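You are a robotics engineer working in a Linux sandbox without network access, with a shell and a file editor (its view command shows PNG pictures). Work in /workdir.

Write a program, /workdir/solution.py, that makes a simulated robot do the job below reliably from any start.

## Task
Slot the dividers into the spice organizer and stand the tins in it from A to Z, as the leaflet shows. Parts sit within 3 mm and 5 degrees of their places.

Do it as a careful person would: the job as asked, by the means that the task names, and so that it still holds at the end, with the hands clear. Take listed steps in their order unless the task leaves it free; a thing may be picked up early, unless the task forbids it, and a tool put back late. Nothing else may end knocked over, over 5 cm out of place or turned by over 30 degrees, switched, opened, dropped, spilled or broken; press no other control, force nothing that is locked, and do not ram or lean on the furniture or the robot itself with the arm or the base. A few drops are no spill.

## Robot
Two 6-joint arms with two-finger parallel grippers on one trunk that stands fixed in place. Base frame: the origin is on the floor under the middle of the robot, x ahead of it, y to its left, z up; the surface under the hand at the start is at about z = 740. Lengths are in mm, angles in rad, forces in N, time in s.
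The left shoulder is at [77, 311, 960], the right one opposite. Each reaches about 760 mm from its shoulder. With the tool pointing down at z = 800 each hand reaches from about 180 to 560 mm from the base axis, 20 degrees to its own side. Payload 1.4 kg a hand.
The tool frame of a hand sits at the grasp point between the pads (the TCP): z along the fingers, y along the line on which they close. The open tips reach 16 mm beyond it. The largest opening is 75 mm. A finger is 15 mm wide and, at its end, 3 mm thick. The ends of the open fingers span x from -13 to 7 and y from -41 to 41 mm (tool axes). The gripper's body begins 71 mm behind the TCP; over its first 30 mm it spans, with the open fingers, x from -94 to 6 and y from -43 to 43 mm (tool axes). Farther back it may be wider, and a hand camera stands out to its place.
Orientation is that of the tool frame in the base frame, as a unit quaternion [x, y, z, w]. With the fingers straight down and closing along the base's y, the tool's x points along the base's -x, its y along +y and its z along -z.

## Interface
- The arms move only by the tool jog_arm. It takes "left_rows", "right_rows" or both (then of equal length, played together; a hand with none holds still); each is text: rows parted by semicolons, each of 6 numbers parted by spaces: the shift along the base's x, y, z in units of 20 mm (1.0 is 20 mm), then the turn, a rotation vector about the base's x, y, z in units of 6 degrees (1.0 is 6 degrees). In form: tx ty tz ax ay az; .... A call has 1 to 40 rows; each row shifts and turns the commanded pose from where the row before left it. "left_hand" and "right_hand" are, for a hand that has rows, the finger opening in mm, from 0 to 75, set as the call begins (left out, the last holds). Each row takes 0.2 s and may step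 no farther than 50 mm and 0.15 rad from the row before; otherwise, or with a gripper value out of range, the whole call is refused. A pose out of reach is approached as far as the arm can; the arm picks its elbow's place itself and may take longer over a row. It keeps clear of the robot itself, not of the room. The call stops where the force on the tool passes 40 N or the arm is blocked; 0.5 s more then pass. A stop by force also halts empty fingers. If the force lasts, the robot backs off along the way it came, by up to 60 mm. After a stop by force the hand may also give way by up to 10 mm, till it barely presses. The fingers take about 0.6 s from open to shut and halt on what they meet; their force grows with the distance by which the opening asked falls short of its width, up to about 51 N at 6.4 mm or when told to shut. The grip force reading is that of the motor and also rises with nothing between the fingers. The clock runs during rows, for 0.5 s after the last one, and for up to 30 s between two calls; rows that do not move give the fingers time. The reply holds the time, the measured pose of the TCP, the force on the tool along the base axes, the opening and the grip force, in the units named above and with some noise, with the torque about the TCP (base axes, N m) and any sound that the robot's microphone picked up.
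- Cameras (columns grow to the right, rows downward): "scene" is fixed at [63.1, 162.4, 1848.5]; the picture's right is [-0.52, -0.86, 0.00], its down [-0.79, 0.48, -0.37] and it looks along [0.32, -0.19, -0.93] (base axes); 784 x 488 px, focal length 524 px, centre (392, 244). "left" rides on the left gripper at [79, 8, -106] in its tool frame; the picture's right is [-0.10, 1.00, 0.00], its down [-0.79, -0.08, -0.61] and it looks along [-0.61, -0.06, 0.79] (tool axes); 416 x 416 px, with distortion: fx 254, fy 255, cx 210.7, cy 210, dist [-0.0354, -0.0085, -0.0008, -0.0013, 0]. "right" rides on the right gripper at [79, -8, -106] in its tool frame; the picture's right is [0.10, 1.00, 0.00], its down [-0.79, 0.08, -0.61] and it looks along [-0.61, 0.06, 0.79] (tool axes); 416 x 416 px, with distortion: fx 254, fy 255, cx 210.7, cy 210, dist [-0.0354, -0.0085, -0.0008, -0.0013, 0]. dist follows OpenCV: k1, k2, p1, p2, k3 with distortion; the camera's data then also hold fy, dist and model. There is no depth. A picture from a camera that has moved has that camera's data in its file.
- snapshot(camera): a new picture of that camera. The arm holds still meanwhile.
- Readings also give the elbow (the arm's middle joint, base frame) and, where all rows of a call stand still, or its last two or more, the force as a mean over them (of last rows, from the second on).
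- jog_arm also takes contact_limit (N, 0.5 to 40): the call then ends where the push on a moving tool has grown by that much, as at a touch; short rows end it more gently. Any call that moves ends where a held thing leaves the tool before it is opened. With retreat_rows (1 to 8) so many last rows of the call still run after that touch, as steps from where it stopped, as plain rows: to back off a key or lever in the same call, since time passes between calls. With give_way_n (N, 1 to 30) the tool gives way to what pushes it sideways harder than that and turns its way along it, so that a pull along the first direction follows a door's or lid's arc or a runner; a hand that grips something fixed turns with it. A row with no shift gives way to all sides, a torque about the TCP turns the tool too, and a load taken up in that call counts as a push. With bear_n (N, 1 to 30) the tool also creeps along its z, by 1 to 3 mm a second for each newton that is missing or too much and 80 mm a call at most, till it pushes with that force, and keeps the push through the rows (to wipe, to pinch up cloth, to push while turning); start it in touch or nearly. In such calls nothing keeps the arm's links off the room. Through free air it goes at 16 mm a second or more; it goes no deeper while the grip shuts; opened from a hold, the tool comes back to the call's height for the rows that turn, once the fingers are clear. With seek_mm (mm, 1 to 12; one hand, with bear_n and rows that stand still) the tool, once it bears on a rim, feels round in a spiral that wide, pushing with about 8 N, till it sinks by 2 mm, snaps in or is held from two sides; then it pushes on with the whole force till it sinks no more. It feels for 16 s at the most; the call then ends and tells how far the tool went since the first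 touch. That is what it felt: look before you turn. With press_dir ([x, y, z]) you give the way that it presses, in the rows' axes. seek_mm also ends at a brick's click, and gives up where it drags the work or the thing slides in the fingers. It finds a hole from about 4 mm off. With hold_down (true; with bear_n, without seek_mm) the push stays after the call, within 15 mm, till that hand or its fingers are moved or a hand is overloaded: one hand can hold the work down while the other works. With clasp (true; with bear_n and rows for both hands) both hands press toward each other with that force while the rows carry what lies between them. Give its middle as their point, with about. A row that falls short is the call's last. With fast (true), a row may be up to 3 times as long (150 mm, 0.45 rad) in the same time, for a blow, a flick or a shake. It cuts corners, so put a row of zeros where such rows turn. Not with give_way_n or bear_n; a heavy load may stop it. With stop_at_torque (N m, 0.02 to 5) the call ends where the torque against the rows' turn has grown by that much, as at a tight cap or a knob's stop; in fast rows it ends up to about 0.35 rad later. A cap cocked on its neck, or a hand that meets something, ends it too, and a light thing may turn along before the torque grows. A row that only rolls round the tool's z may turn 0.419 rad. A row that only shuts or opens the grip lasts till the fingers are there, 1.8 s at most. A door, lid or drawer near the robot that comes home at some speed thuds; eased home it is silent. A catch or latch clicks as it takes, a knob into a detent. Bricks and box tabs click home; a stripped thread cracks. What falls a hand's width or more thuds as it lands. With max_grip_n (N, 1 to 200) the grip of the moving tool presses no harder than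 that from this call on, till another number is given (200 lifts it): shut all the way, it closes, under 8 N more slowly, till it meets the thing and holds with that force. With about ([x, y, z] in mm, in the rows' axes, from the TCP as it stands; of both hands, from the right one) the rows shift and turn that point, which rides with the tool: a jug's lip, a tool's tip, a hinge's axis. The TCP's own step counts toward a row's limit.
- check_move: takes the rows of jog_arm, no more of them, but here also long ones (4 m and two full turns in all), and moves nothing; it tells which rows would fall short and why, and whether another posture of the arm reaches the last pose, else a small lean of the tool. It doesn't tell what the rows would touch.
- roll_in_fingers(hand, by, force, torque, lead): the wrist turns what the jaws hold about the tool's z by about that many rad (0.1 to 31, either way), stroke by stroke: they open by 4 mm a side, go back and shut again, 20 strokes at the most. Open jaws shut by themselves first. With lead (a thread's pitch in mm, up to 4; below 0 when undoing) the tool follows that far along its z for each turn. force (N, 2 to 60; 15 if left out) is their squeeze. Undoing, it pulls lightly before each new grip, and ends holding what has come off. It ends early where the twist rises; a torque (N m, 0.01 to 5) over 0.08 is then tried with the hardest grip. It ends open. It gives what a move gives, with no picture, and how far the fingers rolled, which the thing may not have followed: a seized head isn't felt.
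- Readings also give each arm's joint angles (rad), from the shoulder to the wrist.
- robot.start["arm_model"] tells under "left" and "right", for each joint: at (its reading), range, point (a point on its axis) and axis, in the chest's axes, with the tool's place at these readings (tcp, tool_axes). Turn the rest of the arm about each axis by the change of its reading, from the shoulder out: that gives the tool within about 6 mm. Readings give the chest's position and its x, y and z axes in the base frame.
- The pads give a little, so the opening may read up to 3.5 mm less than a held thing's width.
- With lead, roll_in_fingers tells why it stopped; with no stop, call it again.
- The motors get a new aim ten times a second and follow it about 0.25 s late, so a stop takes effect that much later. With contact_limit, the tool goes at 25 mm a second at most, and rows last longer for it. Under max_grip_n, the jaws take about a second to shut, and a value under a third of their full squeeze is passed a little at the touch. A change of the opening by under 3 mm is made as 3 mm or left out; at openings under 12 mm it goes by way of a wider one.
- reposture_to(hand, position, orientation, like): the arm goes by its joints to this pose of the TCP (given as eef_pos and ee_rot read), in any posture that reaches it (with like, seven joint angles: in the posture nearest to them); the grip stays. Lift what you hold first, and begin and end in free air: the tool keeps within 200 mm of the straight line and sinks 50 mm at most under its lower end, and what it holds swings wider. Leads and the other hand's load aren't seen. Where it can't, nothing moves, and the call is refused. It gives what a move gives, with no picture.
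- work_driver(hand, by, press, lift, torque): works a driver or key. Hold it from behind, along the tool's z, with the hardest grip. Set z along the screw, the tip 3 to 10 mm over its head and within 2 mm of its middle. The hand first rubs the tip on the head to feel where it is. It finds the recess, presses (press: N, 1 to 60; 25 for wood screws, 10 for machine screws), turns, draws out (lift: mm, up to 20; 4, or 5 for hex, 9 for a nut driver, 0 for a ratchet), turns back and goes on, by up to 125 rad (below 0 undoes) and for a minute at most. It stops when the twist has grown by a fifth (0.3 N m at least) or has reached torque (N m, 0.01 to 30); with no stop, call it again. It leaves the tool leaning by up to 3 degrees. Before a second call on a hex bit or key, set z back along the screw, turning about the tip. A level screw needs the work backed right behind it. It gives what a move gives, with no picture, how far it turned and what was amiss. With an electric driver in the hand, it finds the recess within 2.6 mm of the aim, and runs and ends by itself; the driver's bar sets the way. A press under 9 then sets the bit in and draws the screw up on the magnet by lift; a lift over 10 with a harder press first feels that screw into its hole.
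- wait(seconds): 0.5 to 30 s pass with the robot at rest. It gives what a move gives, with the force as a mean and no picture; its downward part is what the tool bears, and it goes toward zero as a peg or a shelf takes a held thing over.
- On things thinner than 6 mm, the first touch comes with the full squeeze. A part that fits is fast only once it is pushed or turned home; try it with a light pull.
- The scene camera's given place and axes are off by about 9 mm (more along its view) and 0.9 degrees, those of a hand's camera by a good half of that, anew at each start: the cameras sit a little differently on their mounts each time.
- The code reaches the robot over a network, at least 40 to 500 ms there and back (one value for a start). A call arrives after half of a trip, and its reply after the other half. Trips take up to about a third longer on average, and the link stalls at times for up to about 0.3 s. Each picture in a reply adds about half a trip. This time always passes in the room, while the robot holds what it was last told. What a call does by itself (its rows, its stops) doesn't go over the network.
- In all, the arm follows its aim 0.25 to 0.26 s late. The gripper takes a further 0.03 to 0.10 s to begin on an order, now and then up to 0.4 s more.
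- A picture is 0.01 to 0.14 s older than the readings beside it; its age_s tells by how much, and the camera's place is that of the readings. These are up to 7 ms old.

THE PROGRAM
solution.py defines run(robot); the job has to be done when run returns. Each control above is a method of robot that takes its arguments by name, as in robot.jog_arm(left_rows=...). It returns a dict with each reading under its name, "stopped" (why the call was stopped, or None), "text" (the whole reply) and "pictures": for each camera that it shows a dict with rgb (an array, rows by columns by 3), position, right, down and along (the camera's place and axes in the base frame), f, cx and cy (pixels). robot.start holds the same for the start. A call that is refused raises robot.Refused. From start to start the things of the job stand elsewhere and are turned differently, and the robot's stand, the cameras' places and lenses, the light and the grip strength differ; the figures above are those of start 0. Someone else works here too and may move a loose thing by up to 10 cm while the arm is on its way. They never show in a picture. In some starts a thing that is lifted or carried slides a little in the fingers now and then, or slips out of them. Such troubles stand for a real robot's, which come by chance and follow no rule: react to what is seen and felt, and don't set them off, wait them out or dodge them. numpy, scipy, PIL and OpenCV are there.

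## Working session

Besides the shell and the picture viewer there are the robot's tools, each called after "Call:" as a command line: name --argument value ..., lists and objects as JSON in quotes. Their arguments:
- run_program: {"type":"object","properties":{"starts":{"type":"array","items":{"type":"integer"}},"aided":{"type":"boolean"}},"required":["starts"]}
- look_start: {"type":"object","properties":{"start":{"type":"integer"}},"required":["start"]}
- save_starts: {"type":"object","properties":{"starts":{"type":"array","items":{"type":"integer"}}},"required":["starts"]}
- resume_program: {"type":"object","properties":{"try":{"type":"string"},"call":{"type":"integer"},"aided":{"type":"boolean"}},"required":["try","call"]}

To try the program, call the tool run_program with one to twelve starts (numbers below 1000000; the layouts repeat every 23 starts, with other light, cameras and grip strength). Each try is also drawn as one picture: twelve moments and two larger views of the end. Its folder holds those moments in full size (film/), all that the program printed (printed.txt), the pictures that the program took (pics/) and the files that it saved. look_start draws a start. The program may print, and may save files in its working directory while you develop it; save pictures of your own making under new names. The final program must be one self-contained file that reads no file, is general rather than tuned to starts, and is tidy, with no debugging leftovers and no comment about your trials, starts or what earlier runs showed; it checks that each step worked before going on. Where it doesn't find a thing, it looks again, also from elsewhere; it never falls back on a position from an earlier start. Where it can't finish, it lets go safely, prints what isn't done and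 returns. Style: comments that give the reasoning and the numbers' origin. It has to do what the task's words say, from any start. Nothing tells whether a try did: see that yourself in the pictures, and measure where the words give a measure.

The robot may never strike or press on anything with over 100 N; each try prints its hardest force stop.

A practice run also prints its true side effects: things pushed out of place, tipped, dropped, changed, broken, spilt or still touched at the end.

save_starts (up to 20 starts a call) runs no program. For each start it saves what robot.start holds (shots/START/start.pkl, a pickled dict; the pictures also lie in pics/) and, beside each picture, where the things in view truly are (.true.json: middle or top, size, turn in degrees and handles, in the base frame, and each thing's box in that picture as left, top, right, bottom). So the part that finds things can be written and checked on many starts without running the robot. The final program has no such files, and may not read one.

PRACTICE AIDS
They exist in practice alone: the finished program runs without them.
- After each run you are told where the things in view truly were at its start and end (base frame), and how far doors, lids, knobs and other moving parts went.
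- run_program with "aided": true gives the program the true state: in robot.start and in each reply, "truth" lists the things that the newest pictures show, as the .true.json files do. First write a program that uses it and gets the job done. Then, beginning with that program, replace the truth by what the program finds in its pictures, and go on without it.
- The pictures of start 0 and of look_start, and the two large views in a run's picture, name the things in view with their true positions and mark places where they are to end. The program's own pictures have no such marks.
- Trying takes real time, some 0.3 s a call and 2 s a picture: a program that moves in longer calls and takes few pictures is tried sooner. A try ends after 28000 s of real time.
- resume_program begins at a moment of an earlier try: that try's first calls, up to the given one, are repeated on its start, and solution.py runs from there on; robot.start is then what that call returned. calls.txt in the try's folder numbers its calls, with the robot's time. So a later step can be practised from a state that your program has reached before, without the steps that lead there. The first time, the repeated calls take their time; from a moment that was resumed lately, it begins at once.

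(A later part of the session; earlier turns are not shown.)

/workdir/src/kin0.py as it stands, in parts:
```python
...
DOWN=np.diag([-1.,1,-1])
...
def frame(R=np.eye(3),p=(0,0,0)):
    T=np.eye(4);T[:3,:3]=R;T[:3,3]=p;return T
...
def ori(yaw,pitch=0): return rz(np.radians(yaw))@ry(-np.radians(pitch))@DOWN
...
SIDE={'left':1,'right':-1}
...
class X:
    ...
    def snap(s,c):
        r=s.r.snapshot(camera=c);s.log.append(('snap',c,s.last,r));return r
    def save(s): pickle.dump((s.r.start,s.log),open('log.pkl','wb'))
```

```bash
cd /workdir; cat src/kin0.py - > solution.py <<'E'
def run(robot):
    x=X(robot)
    def par(h,T):
        d=T[:2,3]-[60,300*SIDE[h]];a=Rot.from_matrix(T[:3,:3]@DOWN).as_euler('ZYX',degrees=True)
        return np.array([np.hypot(*d),np.degrees(np.arctan2(d[1],d[0])),T[2,3],a[0],-a[1]])
    def pose(h,v): return frame(ori(v[3],v[4]),[60+v[0]*np.cos(np.radians(v[1])),300*SIDE[h]+v[0]*np.sin(np.radians(v[1])),v[2]])
    def go(h,v):
        v0=par(h,x.cmd[h]);v=np.array(v,float);d=v-v0
        n=int(max(2,abs(d[0])/25,abs(d[1])/4,abs(d[2])/25,abs(d[3])/5,abs(d[4])/5))
        Ts=[x.cmd[h]]+[pose(h,v0+d*s) for s in np.linspace(0,1,n+1)[1:]]
        rows=[' '.join('%.5f'%v for v in np.r_[(B[:3,3]-A[:3,3])/20,np.degrees(Rot.from_matrix(B[:3,:3]@A[:3,:3].T).as_rotvec())/6]) for A,B in zip(Ts,Ts[1:])]
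        x.last=robot.jog_arm(**{h+'_rows':';'.join(rows+['0 0 0 0 0 0']*3)});x.cmd[h]=Ts[-1]
    for h in SIDE: go(h,[250,SIDE[h]*45,970,SIDE[h]*45,0])
    for h in ('right','left'):
        s=-SIDE[h]
        for r,a,z,p in ((190,-30,1000,0),(190,30,1000,0),(330,28,1020,10),(430,22,1020,25),(430,-2,1020,25),(430,-26,1020,25),(330,-22,1020,10)):
            go(h,[r,s*a,z,s*a,p]);x.snap(h)
        go(h,[250,SIDE[h]*45,970,SIDE[h]*45,0])
    x.snap('scene')
    x.save()
E
```

```text
(no output)
```

Call:
run_program --starts '[23,24,25,26,27,28,29,30,31,32,33,34]' --aided true

```text
start 23: the program ran to its end; ended at 46 s after 33 calls; force stops 0; side effects: none; picture: runs/008_start23/film.png
truly, at the start (base frame, mm): spice organizer middle [408.0, -143.0, 764.0], turned 99.0 degrees; short divider middle [307.0, -440.0, 764.0], turned -90.0 degrees; short divider middle [343.0, -440.0, 764.0], turned -90.0 degrees; short divider middle [379.0, -440.0, 764.0], turned -90.0 degrees; short divider middle [415.0, -440.0, 764.0], turned -90.0 degrees; short divider middle [451.0, -440.0, 764.0], turned -90.0 degrees; long divider middle [449.0, -548.0, 764.0], turned 0.0 degrees; anise tin middle [682.0, 105.0, 775.0], turned 100.0 degrees; basil tin middle [567.0, 232.0, 779.0], turned -173.0 degrees; chili tin middle [563.0, -414.0, 779.0], turned 144.0 degrees; dill tin middle [417.0, 188.0, 779.0], turned 39.0 degrees; fennel tin middle [564.0, -478.0, 779.0], turned -171.0 degrees; ginger tin middle [312.0, 164.0, 779.0], turned -142.0 degrees; mace tin middle [572.0, -181.0, 775.0], turned -56.0 degrees; nutmeg tin middle [584.0, -336.0, 775.0], turned 97.0 degrees; oregano tin middle [566.0, 397.0, 775.0], turned 159.0 degrees
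truly, at the end (base frame, mm): spice organizer middle [408.0, -143.0, 764.0], turned 99.0 degrees; short divider middle [307.0, -440.0, 764.0], turned -90.0 degrees; short divider middle [343.0, -440.0, 764.0], turned -90.0 degrees; short divider middle [379.0, -440.0, 764.0], turned -90.0 degrees; short divider middle [415.0, -440.0, 764.0], turned -90.0 degrees; short divider middle [451.0, -440.0, 764.0], turned -90.0 degrees; long divider middle [449.0, -548.0, 764.0], turned 0.0 degrees; anise tin middle [682.0, 105.0, 775.0], turned 100.0 degrees; basil tin middle [567.0, 232.0, 779.0], turned -173.0 degrees; chili tin middle [563.0, -414.0, 779.0], turned 144.0 degrees; dill tin middle [417.0, 188.0, 779.0], turned 39.0 degrees; fennel tin middle [564.0, -478.0, 779.0], turned -171.0 degrees; ginger tin middle [312.0, 164.0, 779.0], turned -142.0 degrees; mace tin middle [572.0, -181.0, 775.0], turned -56.0 degrees; nutmeg tin middle [584.0, -336.0, 775.0], turned 97.0 degrees; oregano tin middle [566.0, 397.0, 775.0], turned 159.0 degrees

start 24: the program ran to its end; ended at 61 s after 33 calls; force stops 0; side effects: none; picture: runs/008_start24/film.png
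truly, at the start (base frame, mm): spice organizer middle [471.0, -120.0, 764.0], turned -91.0 degrees; short divider middle [324.0, -418.0, 764.0], turned -93.0 degrees; short divider middle [360.0, -420.0, 764.0], turned -93.0 degrees; short divider middle [396.0, -421.0, 764.0], turned -93.0 degrees; short divider middle [432.0, -423.0, 764.0], turned -93.0 degrees; short divider middle [468.0, -425.0, 764.0], turned -93.0 degrees; long divider middle [461.0, -533.0, 764.0], turned -3.0 degrees; anise tin middle [585.0, -107.0, 775.0], turned -18.0 degrees; basil tin middle [348.0, 11.0, 775.0], turned -172.0 degrees; chili tin middle [527.0, -444.0, 779.0], turned 38.0 degrees; dill tin middle [423.0, 218.0, 779.0], turned -139.0 degrees; fennel tin middle [617.0, -184.0, 775.0], turned -153.0 degrees; ginger tin middle [320.0, -203.0, 775.0], turned 3.0 degrees; mace tin middle [750.0, 296.0, 775.0], turned 179.0 degrees; nutmeg tin middle [421.0, -627.0, 775.0], turned 80.0 degrees; oregano tin middle [561.0, 345.0, 775.0], turned 46.0 degrees
truly, at the end (base frame, mm): spice organizer middle [471.0, -120.0, 764.0], turned -91.0 degrees; short divider middle [324.0, -418.0, 764.0], turned -93.0 degrees; short divider middle [360.0, -420.0, 764.0], turned -93.0 degrees; short divider middle [396.0, -421.0, 764.0], turned -93.0 degrees; short divider middle [432.0, -423.0, 764.0], turned -93.0 degrees; short divider middle [468.0, -425.0, 764.0], turned -93.0 degrees; long divider middle [461.0, -533.0, 764.0], turned -3.0 degrees; anise tin middle [585.0, -107.0, 775.0], turned -18.0 degrees; basil tin middle [348.0, 11.0, 775.0], turned -172.0 degrees; chili tin middle [527.0, -444.0, 779.0], turned 38.0 degrees; dill tin middle [423.0, 218.0, 779.0], turned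 -139.0 degrees; fennel tin middle [617.0, -184.0, 775.0], turned -153.0 degrees; ginger tin middle [320.0, -203.0, 775.0], turned 3.0 degrees; mace tin middle [750.0, 296.0, 775.0], turned 179.0 degrees; nutmeg tin middle [421.0, -627.0, 775.0], turned 80.0 degrees; oregano tin middle [561.0, 345.0, 775.0], turned 46.0 degrees

start 25: the program ran to its end; ended at 51 s after 33 calls; force stops 0; side effects: none; picture: runs/008_start25/film.png
truly, at the start (base frame, mm): spice organizer middle [469.0, -76.0, 764.0], turned -103.0 degrees; short divider middle [376.0, -389.0, 764.0], turned -90.0 degrees; short divider middle [412.0, -389.0, 764.0], turned -90.0 degrees; short divider middle [448.0, -389.0, 764.0], turned -90.0 degrees; short divider middle [484.0, -388.0, 764.0], turned -90.0 degrees; short divider middle [520.0, -388.0, 764.0], turned -90.0 degrees; long divider middle [519.0, -496.0, 764.0], turned 0.0 degrees; anise tin middle [431.0, 370.0, 775.0], turned -12.0 degrees; basil tin middle [419.0, 157.0, 779.0], turned -71.0 degrees; chili tin middle [491.0, -591.0, 775.0], turned 47.0 degrees; dill tin middle [472.0, 240.0, 779.0], turned -38.0 degrees; fennel tin middle [669.0, -230.0, 775.0], turned -123.0 degrees; ginger tin middle [598.0, 412.0, 775.0], turned 162.0 degrees; mace tin middle [411.0, 445.0, 775.0], turned 162.0 degrees; nutmeg tin middle [613.0, -452.0, 779.0], turned -41.0 degrees; oregano tin middle [630.0, -65.0, 775.0], turned 89.0 degrees
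truly, at the end (base frame, mm): spice organizer middle [469.0, -76.0, 764.0], turned -103.0 degrees; short divider middle [376.0, -389.0, 764.0], turned -90.0 degrees; short divider middle [412.0, -389.0, 764.0], turned -90.0 degrees; short divider middle [448.0, -389.0, 764.0], turned -90.0 degrees; short divider middle [484.0, -388.0, 764.0], turned -90.0 degrees; short divider middle [520.0, -388.0, 764.0], turned -90.0 degrees; long divider middle [519.0, -496.0, 764.0], turned 0.0 degrees; anise tin middle [431.0, 370.0, 775.0], turned -12.0 degrees; basil tin middle [419.0, 157.0, 779.0], turned -71.0 degrees; chili tin middle [491.0, -591.0, 775.0], turned 47.0 degrees; dill tin middle [472.0, 240.0, 779.0], turned -38.0 degrees; fennel tin middle [669.0, -230.0, 775.0], turned -123.0 degrees; ginger tin middle [598.0, 412.0, 775.0], turned 162.0 degrees; mace tin middle [411.0, 445.0, 775.0], turned 162.0 degrees; nutmeg tin middle [613.0, -452.0, 779.0], turned -41.0 degrees; oregano tin middle [630.0, -65.0, 775.0], turned 89.0 degrees

start 26: the program ran to its end; ended at 55 s after 33 calls; force stops 0; side effects: none; picture: runs/008_start26/film.png
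truly, at the start (base frame, mm): spice organizer middle [541.0, -38.0, 764.0], turned -98.0 degrees; short divider middle [367.0, -325.0, 764.0], turned -92.0 degrees; short divider middle [403.0, -326.0, 764.0], turned -92.0 degrees; short divider middle [439.0, -327.0, 764.0], turned -92.0 degrees; short divider middle [475.0, -328.0, 764.0], turned -92.0 degrees; short divider middle [511.0, -329.0, 764.0], turned -92.0 degrees; long divider middle [506.0, -437.0, 764.0], turned -2.0 degrees; anise tin middle [645.0, 465.0, 775.0], turned 39.0 degrees; basil tin middle [358.0, -20.0, 775.0], turned 49.0 degrees; chili tin middle [691.0, -177.0, 775.0], turned -25.0 degrees; dill tin middle [512.0, 290.0, 779.0], turned -67.0 degrees; fennel tin middle [589.0, -309.0, 779.0], turned -4.0 degrees; ginger tin middle [392.0, 56.0, 775.0], turned 174.0 degrees; mace tin middle [591.0, 310.0, 779.0], turned -76.0 degrees; nutmeg tin middle [509.0, -549.0, 775.0], turned 87.0 degrees; oregano tin middle [403.0, 344.0, 779.0], turned 125.0 degrees
truly, at the end (base frame, mm): spice organizer middle [541.0, -38.0, 764.0], turned -98.0 degrees; short divider middle [367.0, -325.0, 764.0], turned -92.0 degrees; short divider middle [403.0, -326.0, 764.0], turned -92.0 degrees; short divider middle [439.0, -327.0, 764.0], turned -92.0 degrees; short divider middle [475.0, -328.0, 764.0], turned -92.0 degrees; short divider middle [511.0, -329.0, 764.0], turned -92.0 degrees; long divider middle [506.0, -437.0, 764.0], turned -2.0 degrees; anise tin middle [645.0, 465.0, 775.0], turned 39.0 degrees; basil tin middle [358.0, -20.0, 775.0], turned 49.0 degrees; chili tin middle [691.0, -177.0, 775.0], turned -25.0 degrees; dill tin middle [512.0, 290.0, 779.0], turned -67.0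 degrees; fennel tin middle [589.0, -309.0, 779.0], turned -4.0 degrees; ginger tin middle [392.0, 56.0, 775.0], turned 174.0 degrees; mace tin middle [591.0, 310.0, 779.0], turned -76.0 degrees; nutmeg tin middle [509.0, -549.0, 775.0], turned 87.0 degrees; oregano tin middle [403.0, 344.0, 779.0], turned 125.0 degrees

start 27: the program ran to its end; ended at 54 s after 33 calls; force stops 0; side effects: none; picture: runs/008_start27/film.png
truly, at the start (base frame, mm): spice organizer middle [431.0, -104.0, 764.0], turned 81.0 degrees; short divider middle [320.0, -390.0, 764.0], turned -90.0 degrees; short divider middle [356.0, -390.0, 764.0], turned -90.0 degrees; short divider middle [392.0, -390.0, 764.0], turned -90.0 degrees; short divider middle [428.0, -390.0, 764.0], turned -90.0 degrees; short divider middle [464.0, -390.0, 764.0], turned -90.0 degrees; long divider middle [462.0, -498.0, 764.0], turned 0.0 degrees; anise tin middle [369.0, 284.0, 779.0], turned -118.0 degrees; basil tin middle [595.0, -92.0, 775.0], turned -18.0 degrees; chili tin middle [548.0, -333.0, 779.0], turned -135.0 degrees; dill tin middle [503.0, 240.0, 779.0], turned 123.0 degrees; fennel tin middle [583.0, -567.0, 775.0], turned 173.0 degrees; ginger tin middle [356.0, 407.0, 775.0], turned 148.0 degrees; mace tin middle [289.0, -131.0, 775.0], turned -152.0 degrees; nutmeg tin middle [504.0, -651.0, 775.0], turned -77.0 degrees; oregano tin middle [430.0, 142.0, 779.0], turned 26.0 degrees
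truly, at the end (base frame, mm): spice organizer middle [431.0, -104.0, 764.0], turned 81.0 degrees; short divider middle [320.0, -390.0, 764.0], turned -90.0 degrees; short divider middle [356.0, -390.0, 764.0], turned -90.0 degrees; short divider middle [392.0, -390.0, 764.0], turned -90.0 degrees; short divider middle [428.0, -390.0, 764.0], turned -90.0 degrees; short divider middle [464.0, -390.0, 764.0], turned -90.0 degrees; long divider middle [462.0, -498.0, 764.0], turned 0.0 degrees; anise tin middle [369.0, 284.0, 779.0], turned -118.0 degrees; basil tin middle [595.0, -92.0, 775.0], turned -18.0 degrees; chili tin middle [548.0, -333.0, 779.0], turned -135.0 degrees; dill tin middle [503.0, 240.0, 779.0], turned 123.0 degrees; fennel tin middle [583.0, -567.0, 775.0], turned 173.0 degrees; ginger tin middle [356.0, 407.0, 775.0], turned 148.0 degrees; mace tin middle [289.0, -131.0, 775.0], turned -152.0 degrees; nutmeg tin middle [504.0, -651.0, 775.0], turned -77.0 degrees; oregano tin middle [430.0, 142.0, 779.0], turned 26.0 degrees

start 28: the program ran to its end; ended at 48 s after 33 calls; force stops 0; side effects: none; picture: runs/008_start28/film.png
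truly, at the start (base frame, mm): spice organizer middle [411.0, -56.0, 764.0], turned -41.0 degrees; short divider middle [260.0, -364.0, 764.0], turned -88.0 degrees; short divider middle [296.0, -363.0, 764.0], turned -88.0 degrees; short divider middle [332.0, -362.0, 764.0], turned -88.0 degrees; short divider middle [368.0, -361.0, 764.0], turned -88.0 degrees; short divider middle [404.0, -360.0, 764.0], turned -88.0 degrees; long divider middle [405.0, -468.0, 764.0], turned 2.0 degrees; anise tin middle [667.0, 407.0, 775.0], turned -120.0 degrees; basil tin middle [302.0, 218.0, 779.0], turned -91.0 degrees; chili tin middle [329.0, -524.0, 775.0], turned -4.0 degrees; dill tin middle [412.0, 290.0, 779.0], turned -67.0 degrees; fennel tin middle [532.0, -414.0, 779.0], turned 147.0 degrees; ginger tin middle [526.0, 455.0, 775.0], turned -66.0 degrees; mace tin middle [369.0, 204.0, 779.0], turned 35.0 degrees; nutmeg tin middle [481.0, -347.0, 779.0], turned 180.0 degrees; oregano tin middle [294.0, 341.0, 779.0], turned -107.0 degrees
truly, at the end (base frame, mm): spice organizer middle [411.0, -56.0, 764.0], turned -41.0 degrees; short divider middle [260.0, -364.0, 764.0], turned -88.0 degrees; short divider middle [296.0, -363.0, 764.0], turned -88.0 degrees; short divider middle [332.0, -362.0, 764.0], turned -88.0 degrees; short divider middle [368.0, -361.0, 764.0], turned -88.0 degrees; short divider middle [404.0, -360.0, 764.0], turned -88.0 degrees; long divider middle [405.0, -468.0, 764.0], turned 2.0 degrees; anise tin middle [667.0, 407.0, 775.0], turned -120.0 degrees; basil tin middle [302.0, 218.0, 779.0], turned -91.0 degrees; chili tin middle [329.0, -524.0, 775.0], turned -4.0 degrees; dill tin middle [412.0, 290.0, 779.0], turned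 -67.0 degrees; fennel tin middle [532.0, -414.0, 779.0], turned 147.0 degrees; ginger tin middle [526.0, 455.0, 775.0], turned -66.0 degrees; mace tin middle [369.0, 204.0, 779.0], turned 35.0 degrees; nutmeg tin middle [481.0, -347.0, 779.0], turned 180.0 degrees; oregano tin middle [294.0, 341.0, 779.0], turned -107.0 degrees

start 29: the program ran to its end; ended at 51 s after 33 calls; force stops 0; side effects: none; picture: runs/008_start29/film.png
truly, at the start (base frame, mm): spice organizer middle [347.0, -65.0, 764.0], turned -89.0 degrees; short divider middle [220.0, -390.0, 764.0], turned -90.0 degrees; short divider middle [256.0, -390.0, 764.0], turned -90.0 degrees; short divider middle [292.0, -390.0, 764.0], turned -90.0 degrees; short divider middle [328.0, -390.0, 764.0], turned -90.0 degrees; short divider middle [364.0, -390.0, 764.0], turned -90.0 degrees; long divider middle [362.0, -498.0, 764.0], turned 0.0 degrees; anise tin middle [477.0, 178.0, 779.0], turned -148.0 degrees; basil tin middle [516.0, -45.0, 775.0], turned 175.0 degrees; chili tin middle [480.0, -143.0, 775.0], turned 57.0 degrees; dill tin middle [362.0, 240.0, 779.0], turned -67.0 degrees; fennel tin middle [456.0, -238.0, 775.0], turned -172.0 degrees; ginger tin middle [330.0, 424.0, 775.0], turned -88.0 degrees; mace tin middle [276.0, 153.0, 779.0], turned -6.0 degrees; nutmeg tin middle [348.0, -604.0, 775.0], turned 151.0 degrees; oregano tin middle [227.0, 307.0, 779.0], turned 114.0 degrees
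truly, at the end (base frame, mm): spice organizer middle [347.0, -65.0, 764.0], turned -89.0 degrees; short divider middle [220.0, -390.0, 764.0], turned -90.0 degrees; short divider middle [256.0, -390.0, 764.0], turned -90.0 degrees; short divider middle [292.0, -390.0, 764.0], turned -90.0 degrees; short divider middle [328.0, -390.0, 764.0], turned -90.0 degrees; short divider middle [364.0, -390.0, 764.0], turned -90.0 degrees; long divider middle [362.0, -498.0, 764.0], turned 0.0 degrees; anise tin middle [477.0, 178.0, 779.0], turned -148.0 degrees; basil tin middle [516.0, -45.0, 775.0], turned 175.0 degrees; chili tin middle [480.0, -143.0, 775.0], turned 57.0 degrees; dill tin middle [362.0, 240.0, 779.0], turned -67.0 degrees; fennel tin middle [456.0, -238.0, 775.0], turned -172.0 degrees; ginger tin middle [330.0, 424.0, 775.0], turned -88.0 degrees; mace tin middle [276.0, 153.0, 779.0], turned -6.0 degrees; nutmeg tin middle [348.0, -604.0, 775.0], turned 151.0 degrees; oregano tin middle [227.0, 307.0, 779.0], turned 114.0 degrees

start 30: the program ran to its end; ended at 54 s after 33 calls; force stops 0; side effects: none; picture: runs/008_start30/film.png
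truly, at the start (base frame, mm): spice organizer middle [459.0, -194.0, 764.0], turned -91.0 degrees; short divider middle [267.0, -504.0, 764.0], turned -88.0 degrees; short divider middle [303.0, -503.0, 764.0], turned -88.0 degrees; short divider middle [339.0, -502.0, 764.0], turned -88.0 degrees; short divider middle [375.0, -501.0, 764.0], turned -88.0 degrees; short divider middle [411.0, -499.0, 764.0], turned -88.0 degrees; long divider middle [412.0, -607.0, 764.0], turned 2.0 degrees; anise tin middle [346.0, -64.0, 775.0], turned -178.0 degrees; basil tin middle [271.0, -56.0, 775.0], turned 83.0 degrees; chili tin middle [275.0, -358.0, 775.0], turned -121.0 degrees; dill tin middle [428.0, 184.0, 779.0], turned 0.0 degrees; fennel tin middle [475.0, -440.0, 779.0], turned -56.0 degrees; ginger tin middle [449.0, 332.0, 775.0], turned 24.0 degrees; mace tin middle [305.0, -165.0, 775.0], turned 137.0 degrees; nutmeg tin middle [249.0, -293.0, 775.0], turned 87.0 degrees; oregano tin middle [235.0, -132.0, 775.0], turned 25.0 degrees
truly, at the end (base frame, mm): spice organizer middle [459.0, -194.0, 764.0], turned -91.0 degrees; short divider middle [267.0, -504.0, 764.0], turned -88.0 degrees; short divider middle [303.0, -503.0, 764.0], turned -88.0 degrees; short divider middle [339.0, -502.0, 764.0], turned -88.0 degrees; short divider middle [375.0, -501.0, 764.0], turned -88.0 degrees; short divider middle [411.0, -499.0, 764.0], turned -88.0 degrees; long divider middle [412.0, -607.0, 764.0], turned 2.0 degrees; anise tin middle [346.0, -64.0, 775.0], turned -178.0 degrees; basil tin middle [271.0, -56.0, 775.0], turned 83.0 degrees; chili tin middle [275.0, -358.0, 775.0], turned -121.0 degrees; dill tin middle [428.0, 184.0, 779.0], turned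 0.0 degrees; fennel tin middle [475.0, -440.0, 779.0], turned -56.0 degrees; ginger tin middle [449.0, 332.0, 775.0], turned 24.0 degrees; mace tin middle [305.0, -165.0, 775.0], turned 137.0 degrees; nutmeg tin middle [249.0, -293.0, 775.0], turned 87.0 degrees; oregano tin middle [235.0, -132.0, 775.0], turned 25.0 degrees

start 31: the program ran to its end; ended at 50 s after 33 calls; force stops 0; side effects: none; picture: runs/008_start31/film.png
truly, at the start (base frame, mm): spice organizer middle [462.0, -90.0, 764.0], turned -90.0 degrees; short divider middle [323.0, -389.0, 764.0], turned -93.0 degrees; short divider middle [359.0, -391.0, 764.0], turned -93.0 degrees; short divider middle [395.0, -393.0, 764.0], turned -93.0 degrees; short divider middle [431.0, -395.0, 764.0], turned -93.0 degrees; short divider middle [467.0, -397.0, 764.0], turned -93.0 degrees; long divider middle [459.0, -504.0, 764.0], turned -3.0 degrees; anise tin middle [496.0, 165.0, 779.0], turned 134.0 degrees; basil tin middle [328.0, -171.0, 775.0], turned -149.0 degrees; chili tin middle [481.0, -592.0, 775.0], turned 120.0 degrees; dill tin middle [493.0, 237.0, 779.0], turned -91.0 degrees; fennel tin middle [581.0, -192.0, 775.0], turned -39.0 degrees; ginger tin middle [334.0, -11.0, 775.0], turned 119.0 degrees; mace tin middle [589.0, -115.0, 775.0], turned -123.0 degrees; nutmeg tin middle [525.0, -440.0, 779.0], turned -98.0 degrees; oregano tin middle [413.0, 309.0, 779.0], turned 19.0 degrees
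truly, at the end (base frame, mm): spice organizer middle [462.0, -90.0, 764.0], turned -90.0 degrees; short divider middle [323.0, -389.0, 764.0], turned -93.0 degrees; short divider middle [359.0, -391.0, 764.0], turned -93.0 degrees; short divider middle [395.0, -393.0, 764.0], turned -93.0 degrees; short divider middle [431.0, -395.0, 764.0], turned -93.0 degrees; short divider middle [467.0, -397.0, 764.0], turned -93.0 degrees; long divider middle [459.0, -504.0, 764.0], turned -3.0 degrees; anise tin middle [496.0, 165.0, 779.0], turned 134.0 degrees; basil tin middle [328.0, -171.0, 775.0], turned -149.0 degrees; chili tin middle [481.0, -592.0, 775.0], turned 120.0 degrees; dill tin middle [493.0, 237.0, 779.0], turned -91.0 degrees; fennel tin middle [581.0, -192.0, 775.0], turned -39.0 degrees; ginger tin middle [334.0, -11.0, 775.0], turned 119.0 degrees; mace tin middle [589.0, -115.0, 775.0], turned -123.0 degrees; nutmeg tin middle [525.0, -440.0, 779.0], turned -98.0 degrees; oregano tin middle [413.0, 309.0, 779.0], turned 19.0 degrees

start 32: the program ran to its end; ended at 46 s after 33 calls; force stops 0; side effects: none; picture: runs/008_start32/film.png
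truly, at the start (base frame, mm): spice organizer middle [408.0, -95.0, 764.0], turned -92.0 degrees; short divider middle [263.0, -380.0, 764.0], turned -90.0 degrees; short divider middle [299.0, -380.0, 764.0], turned -90.0 degrees; short divider middle [335.0, -380.0, 764.0], turned -90.0 degrees; short divider middle [371.0, -380.0, 764.0], turned -90.0 degrees; short divider middle [407.0, -380.0, 764.0], turned -90.0 degrees; long divider middle [406.0, -488.0, 764.0], turned 0.0 degrees; anise tin middle [320.0, 304.0, 779.0], turned 28.0 degrees; basil tin middle [269.0, -25.0, 775.0], turned 107.0 degrees; chili tin middle [287.0, -251.0, 775.0], turned 10.0 degrees; dill tin middle [387.0, 283.0, 779.0], turned 35.0 degrees; fennel tin middle [533.0, -213.0, 775.0], turned -174.0 degrees; ginger tin middle [398.0, 418.0, 775.0], turned -64.0 degrees; mace tin middle [306.0, 235.0, 779.0], turned -74.0 degrees; nutmeg tin middle [527.0, -447.0, 779.0], turned -172.0 degrees; oregano tin middle [562.0, 70.0, 775.0], turned 33.0 degrees
truly, at the end (base frame, mm): spice organizer middle [408.0, -95.0, 764.0], turned -92.0 degrees; short divider middle [263.0, -380.0, 764.0], turned -90.0 degrees; short divider middle [299.0, -380.0, 764.0], turned -90.0 degrees; short divider middle [335.0, -380.0, 764.0], turned -90.0 degrees; short divider middle [371.0, -380.0, 764.0], turned -90.0 degrees; short divider middle [407.0, -380.0, 764.0], turned -90.0 degrees; long divider middle [406.0, -488.0, 764.0], turned 0.0 degrees; anise tin middle [320.0, 304.0, 779.0], turned 28.0 degrees; basil tin middle [269.0, -25.0, 775.0], turned 107.0 degrees; chili tin middle [287.0, -251.0, 775.0], turned 10.0 degrees; dill tin middle [387.0, 283.0, 779.0], turned 35.0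 degrees; fennel tin middle [533.0, -213.0, 775.0], turned -174.0 degrees; ginger tin middle [398.0, 418.0, 775.0], turned -64.0 degrees; mace tin middle [306.0, 235.0, 779.0], turned -74.0 degrees; nutmeg tin middle [527.0, -447.0, 779.0], turned -172.0 degrees; oregano tin middle [562.0, 70.0, 775.0], turned 33.0 degrees

start 33: the program ran to its end; ended at 58 s after 33 calls; force stops 0; side effects: none; picture: runs/008_start33/film.png
truly, at the start (base frame, mm): spice organizer middle [366.0, -116.0, 764.0], turned -141.0 degrees; short divider middle [204.0, -375.0, 764.0], turned -89.0 degrees; short divider middle [240.0, -375.0, 764.0], turned -89.0 degrees; short divider middle [276.0, -374.0, 764.0], turned -89.0 degrees; short divider middle [312.0, -373.0, 764.0], turned -89.0 degrees; short divider middle [348.0, -373.0, 764.0], turned -89.0 degrees; long divider middle [348.0, -481.0, 764.0], turned 1.0 degrees; anise tin middle [488.0, 84.0, 775.0], turned -107.0 degrees; basil tin middle [333.0, 374.0, 775.0], turned -56.0 degrees; chili tin middle [561.0, -601.0, 775.0], turned -144.0 degrees; dill tin middle [378.0, 272.0, 779.0], turned -81.0 degrees; fennel tin middle [486.0, -435.0, 779.0], turned -25.0 degrees; ginger tin middle [246.0, 83.0, 775.0], turned 115.0 degrees; mace tin middle [399.0, 84.0, 775.0], turned -60.0 degrees; nutmeg tin middle [421.0, -358.0, 779.0], turned -60.0 degrees; pepper tin middle [290.0, 237.0, 779.0], turned 16.0 degrees
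truly, at the end (base frame, mm): spice organizer middle [366.0, -116.0, 764.0], turned -141.0 degrees; short divider middle [204.0, -375.0, 764.0], turned -89.0 degrees; short divider middle [240.0, -375.0, 764.0], turned -89.0 degrees; short divider middle [276.0, -374.0, 764.0], turned -89.0 degrees; short divider middle [312.0, -373.0, 764.0], turned -89.0 degrees; short divider middle [348.0, -373.0, 764.0], turned -89.0 degrees; long divider middle [348.0, -481.0, 764.0], turned 1.0 degrees; anise tin middle [488.0, 84.0, 775.0], turned -107.0 degrees; basil tin middle [333.0, 374.0, 775.0], turned -56.0 degrees; chili tin middle [561.0, -601.0, 775.0], turned -144.0 degrees; dill tin middle [378.0, 272.0, 779.0], turned -81.0 degrees; fennel tin middle [486.0, -435.0, 779.0], turned -25.0 degrees; ginger tin middle [246.0, 83.0, 775.0], turned 115.0 degrees; mace tin middle [399.0, 84.0, 775.0], turned -60.0 degrees; nutmeg tin middle [421.0, -358.0, 779.0], turned -60.0 degrees; oregano tin middle [279.0, 447.0, 775.0], turned -115.0 degrees

start 34: the program ran to its end; ended at 47 s after 33 calls; force stops 0; side effects: none; picture: runs/008_start34/film.png
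truly, at the start (base frame, mm): spice organizer middle [412.0, -190.0, 764.0], turned -90.0 degrees; short divider middle [263.0, -550.0, 764.0], turned -84.0 degrees; short divider middle [299.0, -546.0, 764.0], turned -84.0 degrees; short divider middle [335.0, -542.0, 764.0], turned -84.0 degrees; short divider middle [370.0, -538.0, 764.0], turned -84.0 degrees; short divider middle [406.0, -535.0, 764.0], turned -84.0 degrees; long divider middle [415.0, -642.0, 764.0], turned 6.0 degrees; anise tin middle [522.0, 140.0, 779.0], turned -106.0 degrees; basil tin middle [583.0, -61.0, 775.0], turned 162.0 degrees; chili tin middle [281.0, -244.0, 775.0], turned 140.0 degrees; dill tin middle [454.0, 153.0, 779.0], turned -94.0 degrees; fennel tin middle [540.0, -572.0, 779.0], turned -160.0 degrees; ginger tin middle [492.0, 70.0, 779.0], turned 173.0 degrees; mace tin middle [260.0, -143.0, 775.0], turned 148.0 degrees; nutmeg tin middle [558.0, -371.0, 775.0], turned -153.0 degrees; oregano tin middle [370.0, 310.0, 775.0], turned 96.0 degrees
truly, at the end (base frame, mm): spice organizer middle [412.0, -190.0, 764.0], turned -90.0 degrees; short divider middle [263.0, -550.0, 764.0], turned -84.0 degrees; short divider middle [299.0, -546.0, 764.0], turned -84.0 degrees; short divider middle [335.0, -542.0, 764.0], turned -84.0 degrees; short divider middle [370.0, -538.0, 764.0], turned -84.0 degrees; short divider middle [406.0, -535.0, 764.0], turned -84.0 degrees; long divider middle [415.0, -642.0, 764.0], turned 6.0 degrees; anise tin middle [522.0, 140.0, 779.0], turned -106.0 degrees; basil tin middle [583.0, -61.0, 775.0], turned 162.0 degrees; chili tin middle [281.0, -244.0, 775.0], turned 140.0 degrees; dill tin middle [454.0, 153.0, 779.0],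 turned -94.0 degrees; fennel tin middle [540.0, -572.0, 779.0], turned -160.0 degrees; ginger tin middle [492.0, 70.0, 779.0], turned 173.0 degrees; mace tin middle [260.0, -143.0, 775.0], turned 148.0 degrees; nutmeg tin middle [558.0, -371.0, 775.0], turned -153.0 degrees; oregano tin middle [370.0, 310.0, 775.0], turned 96.0 degrees
```

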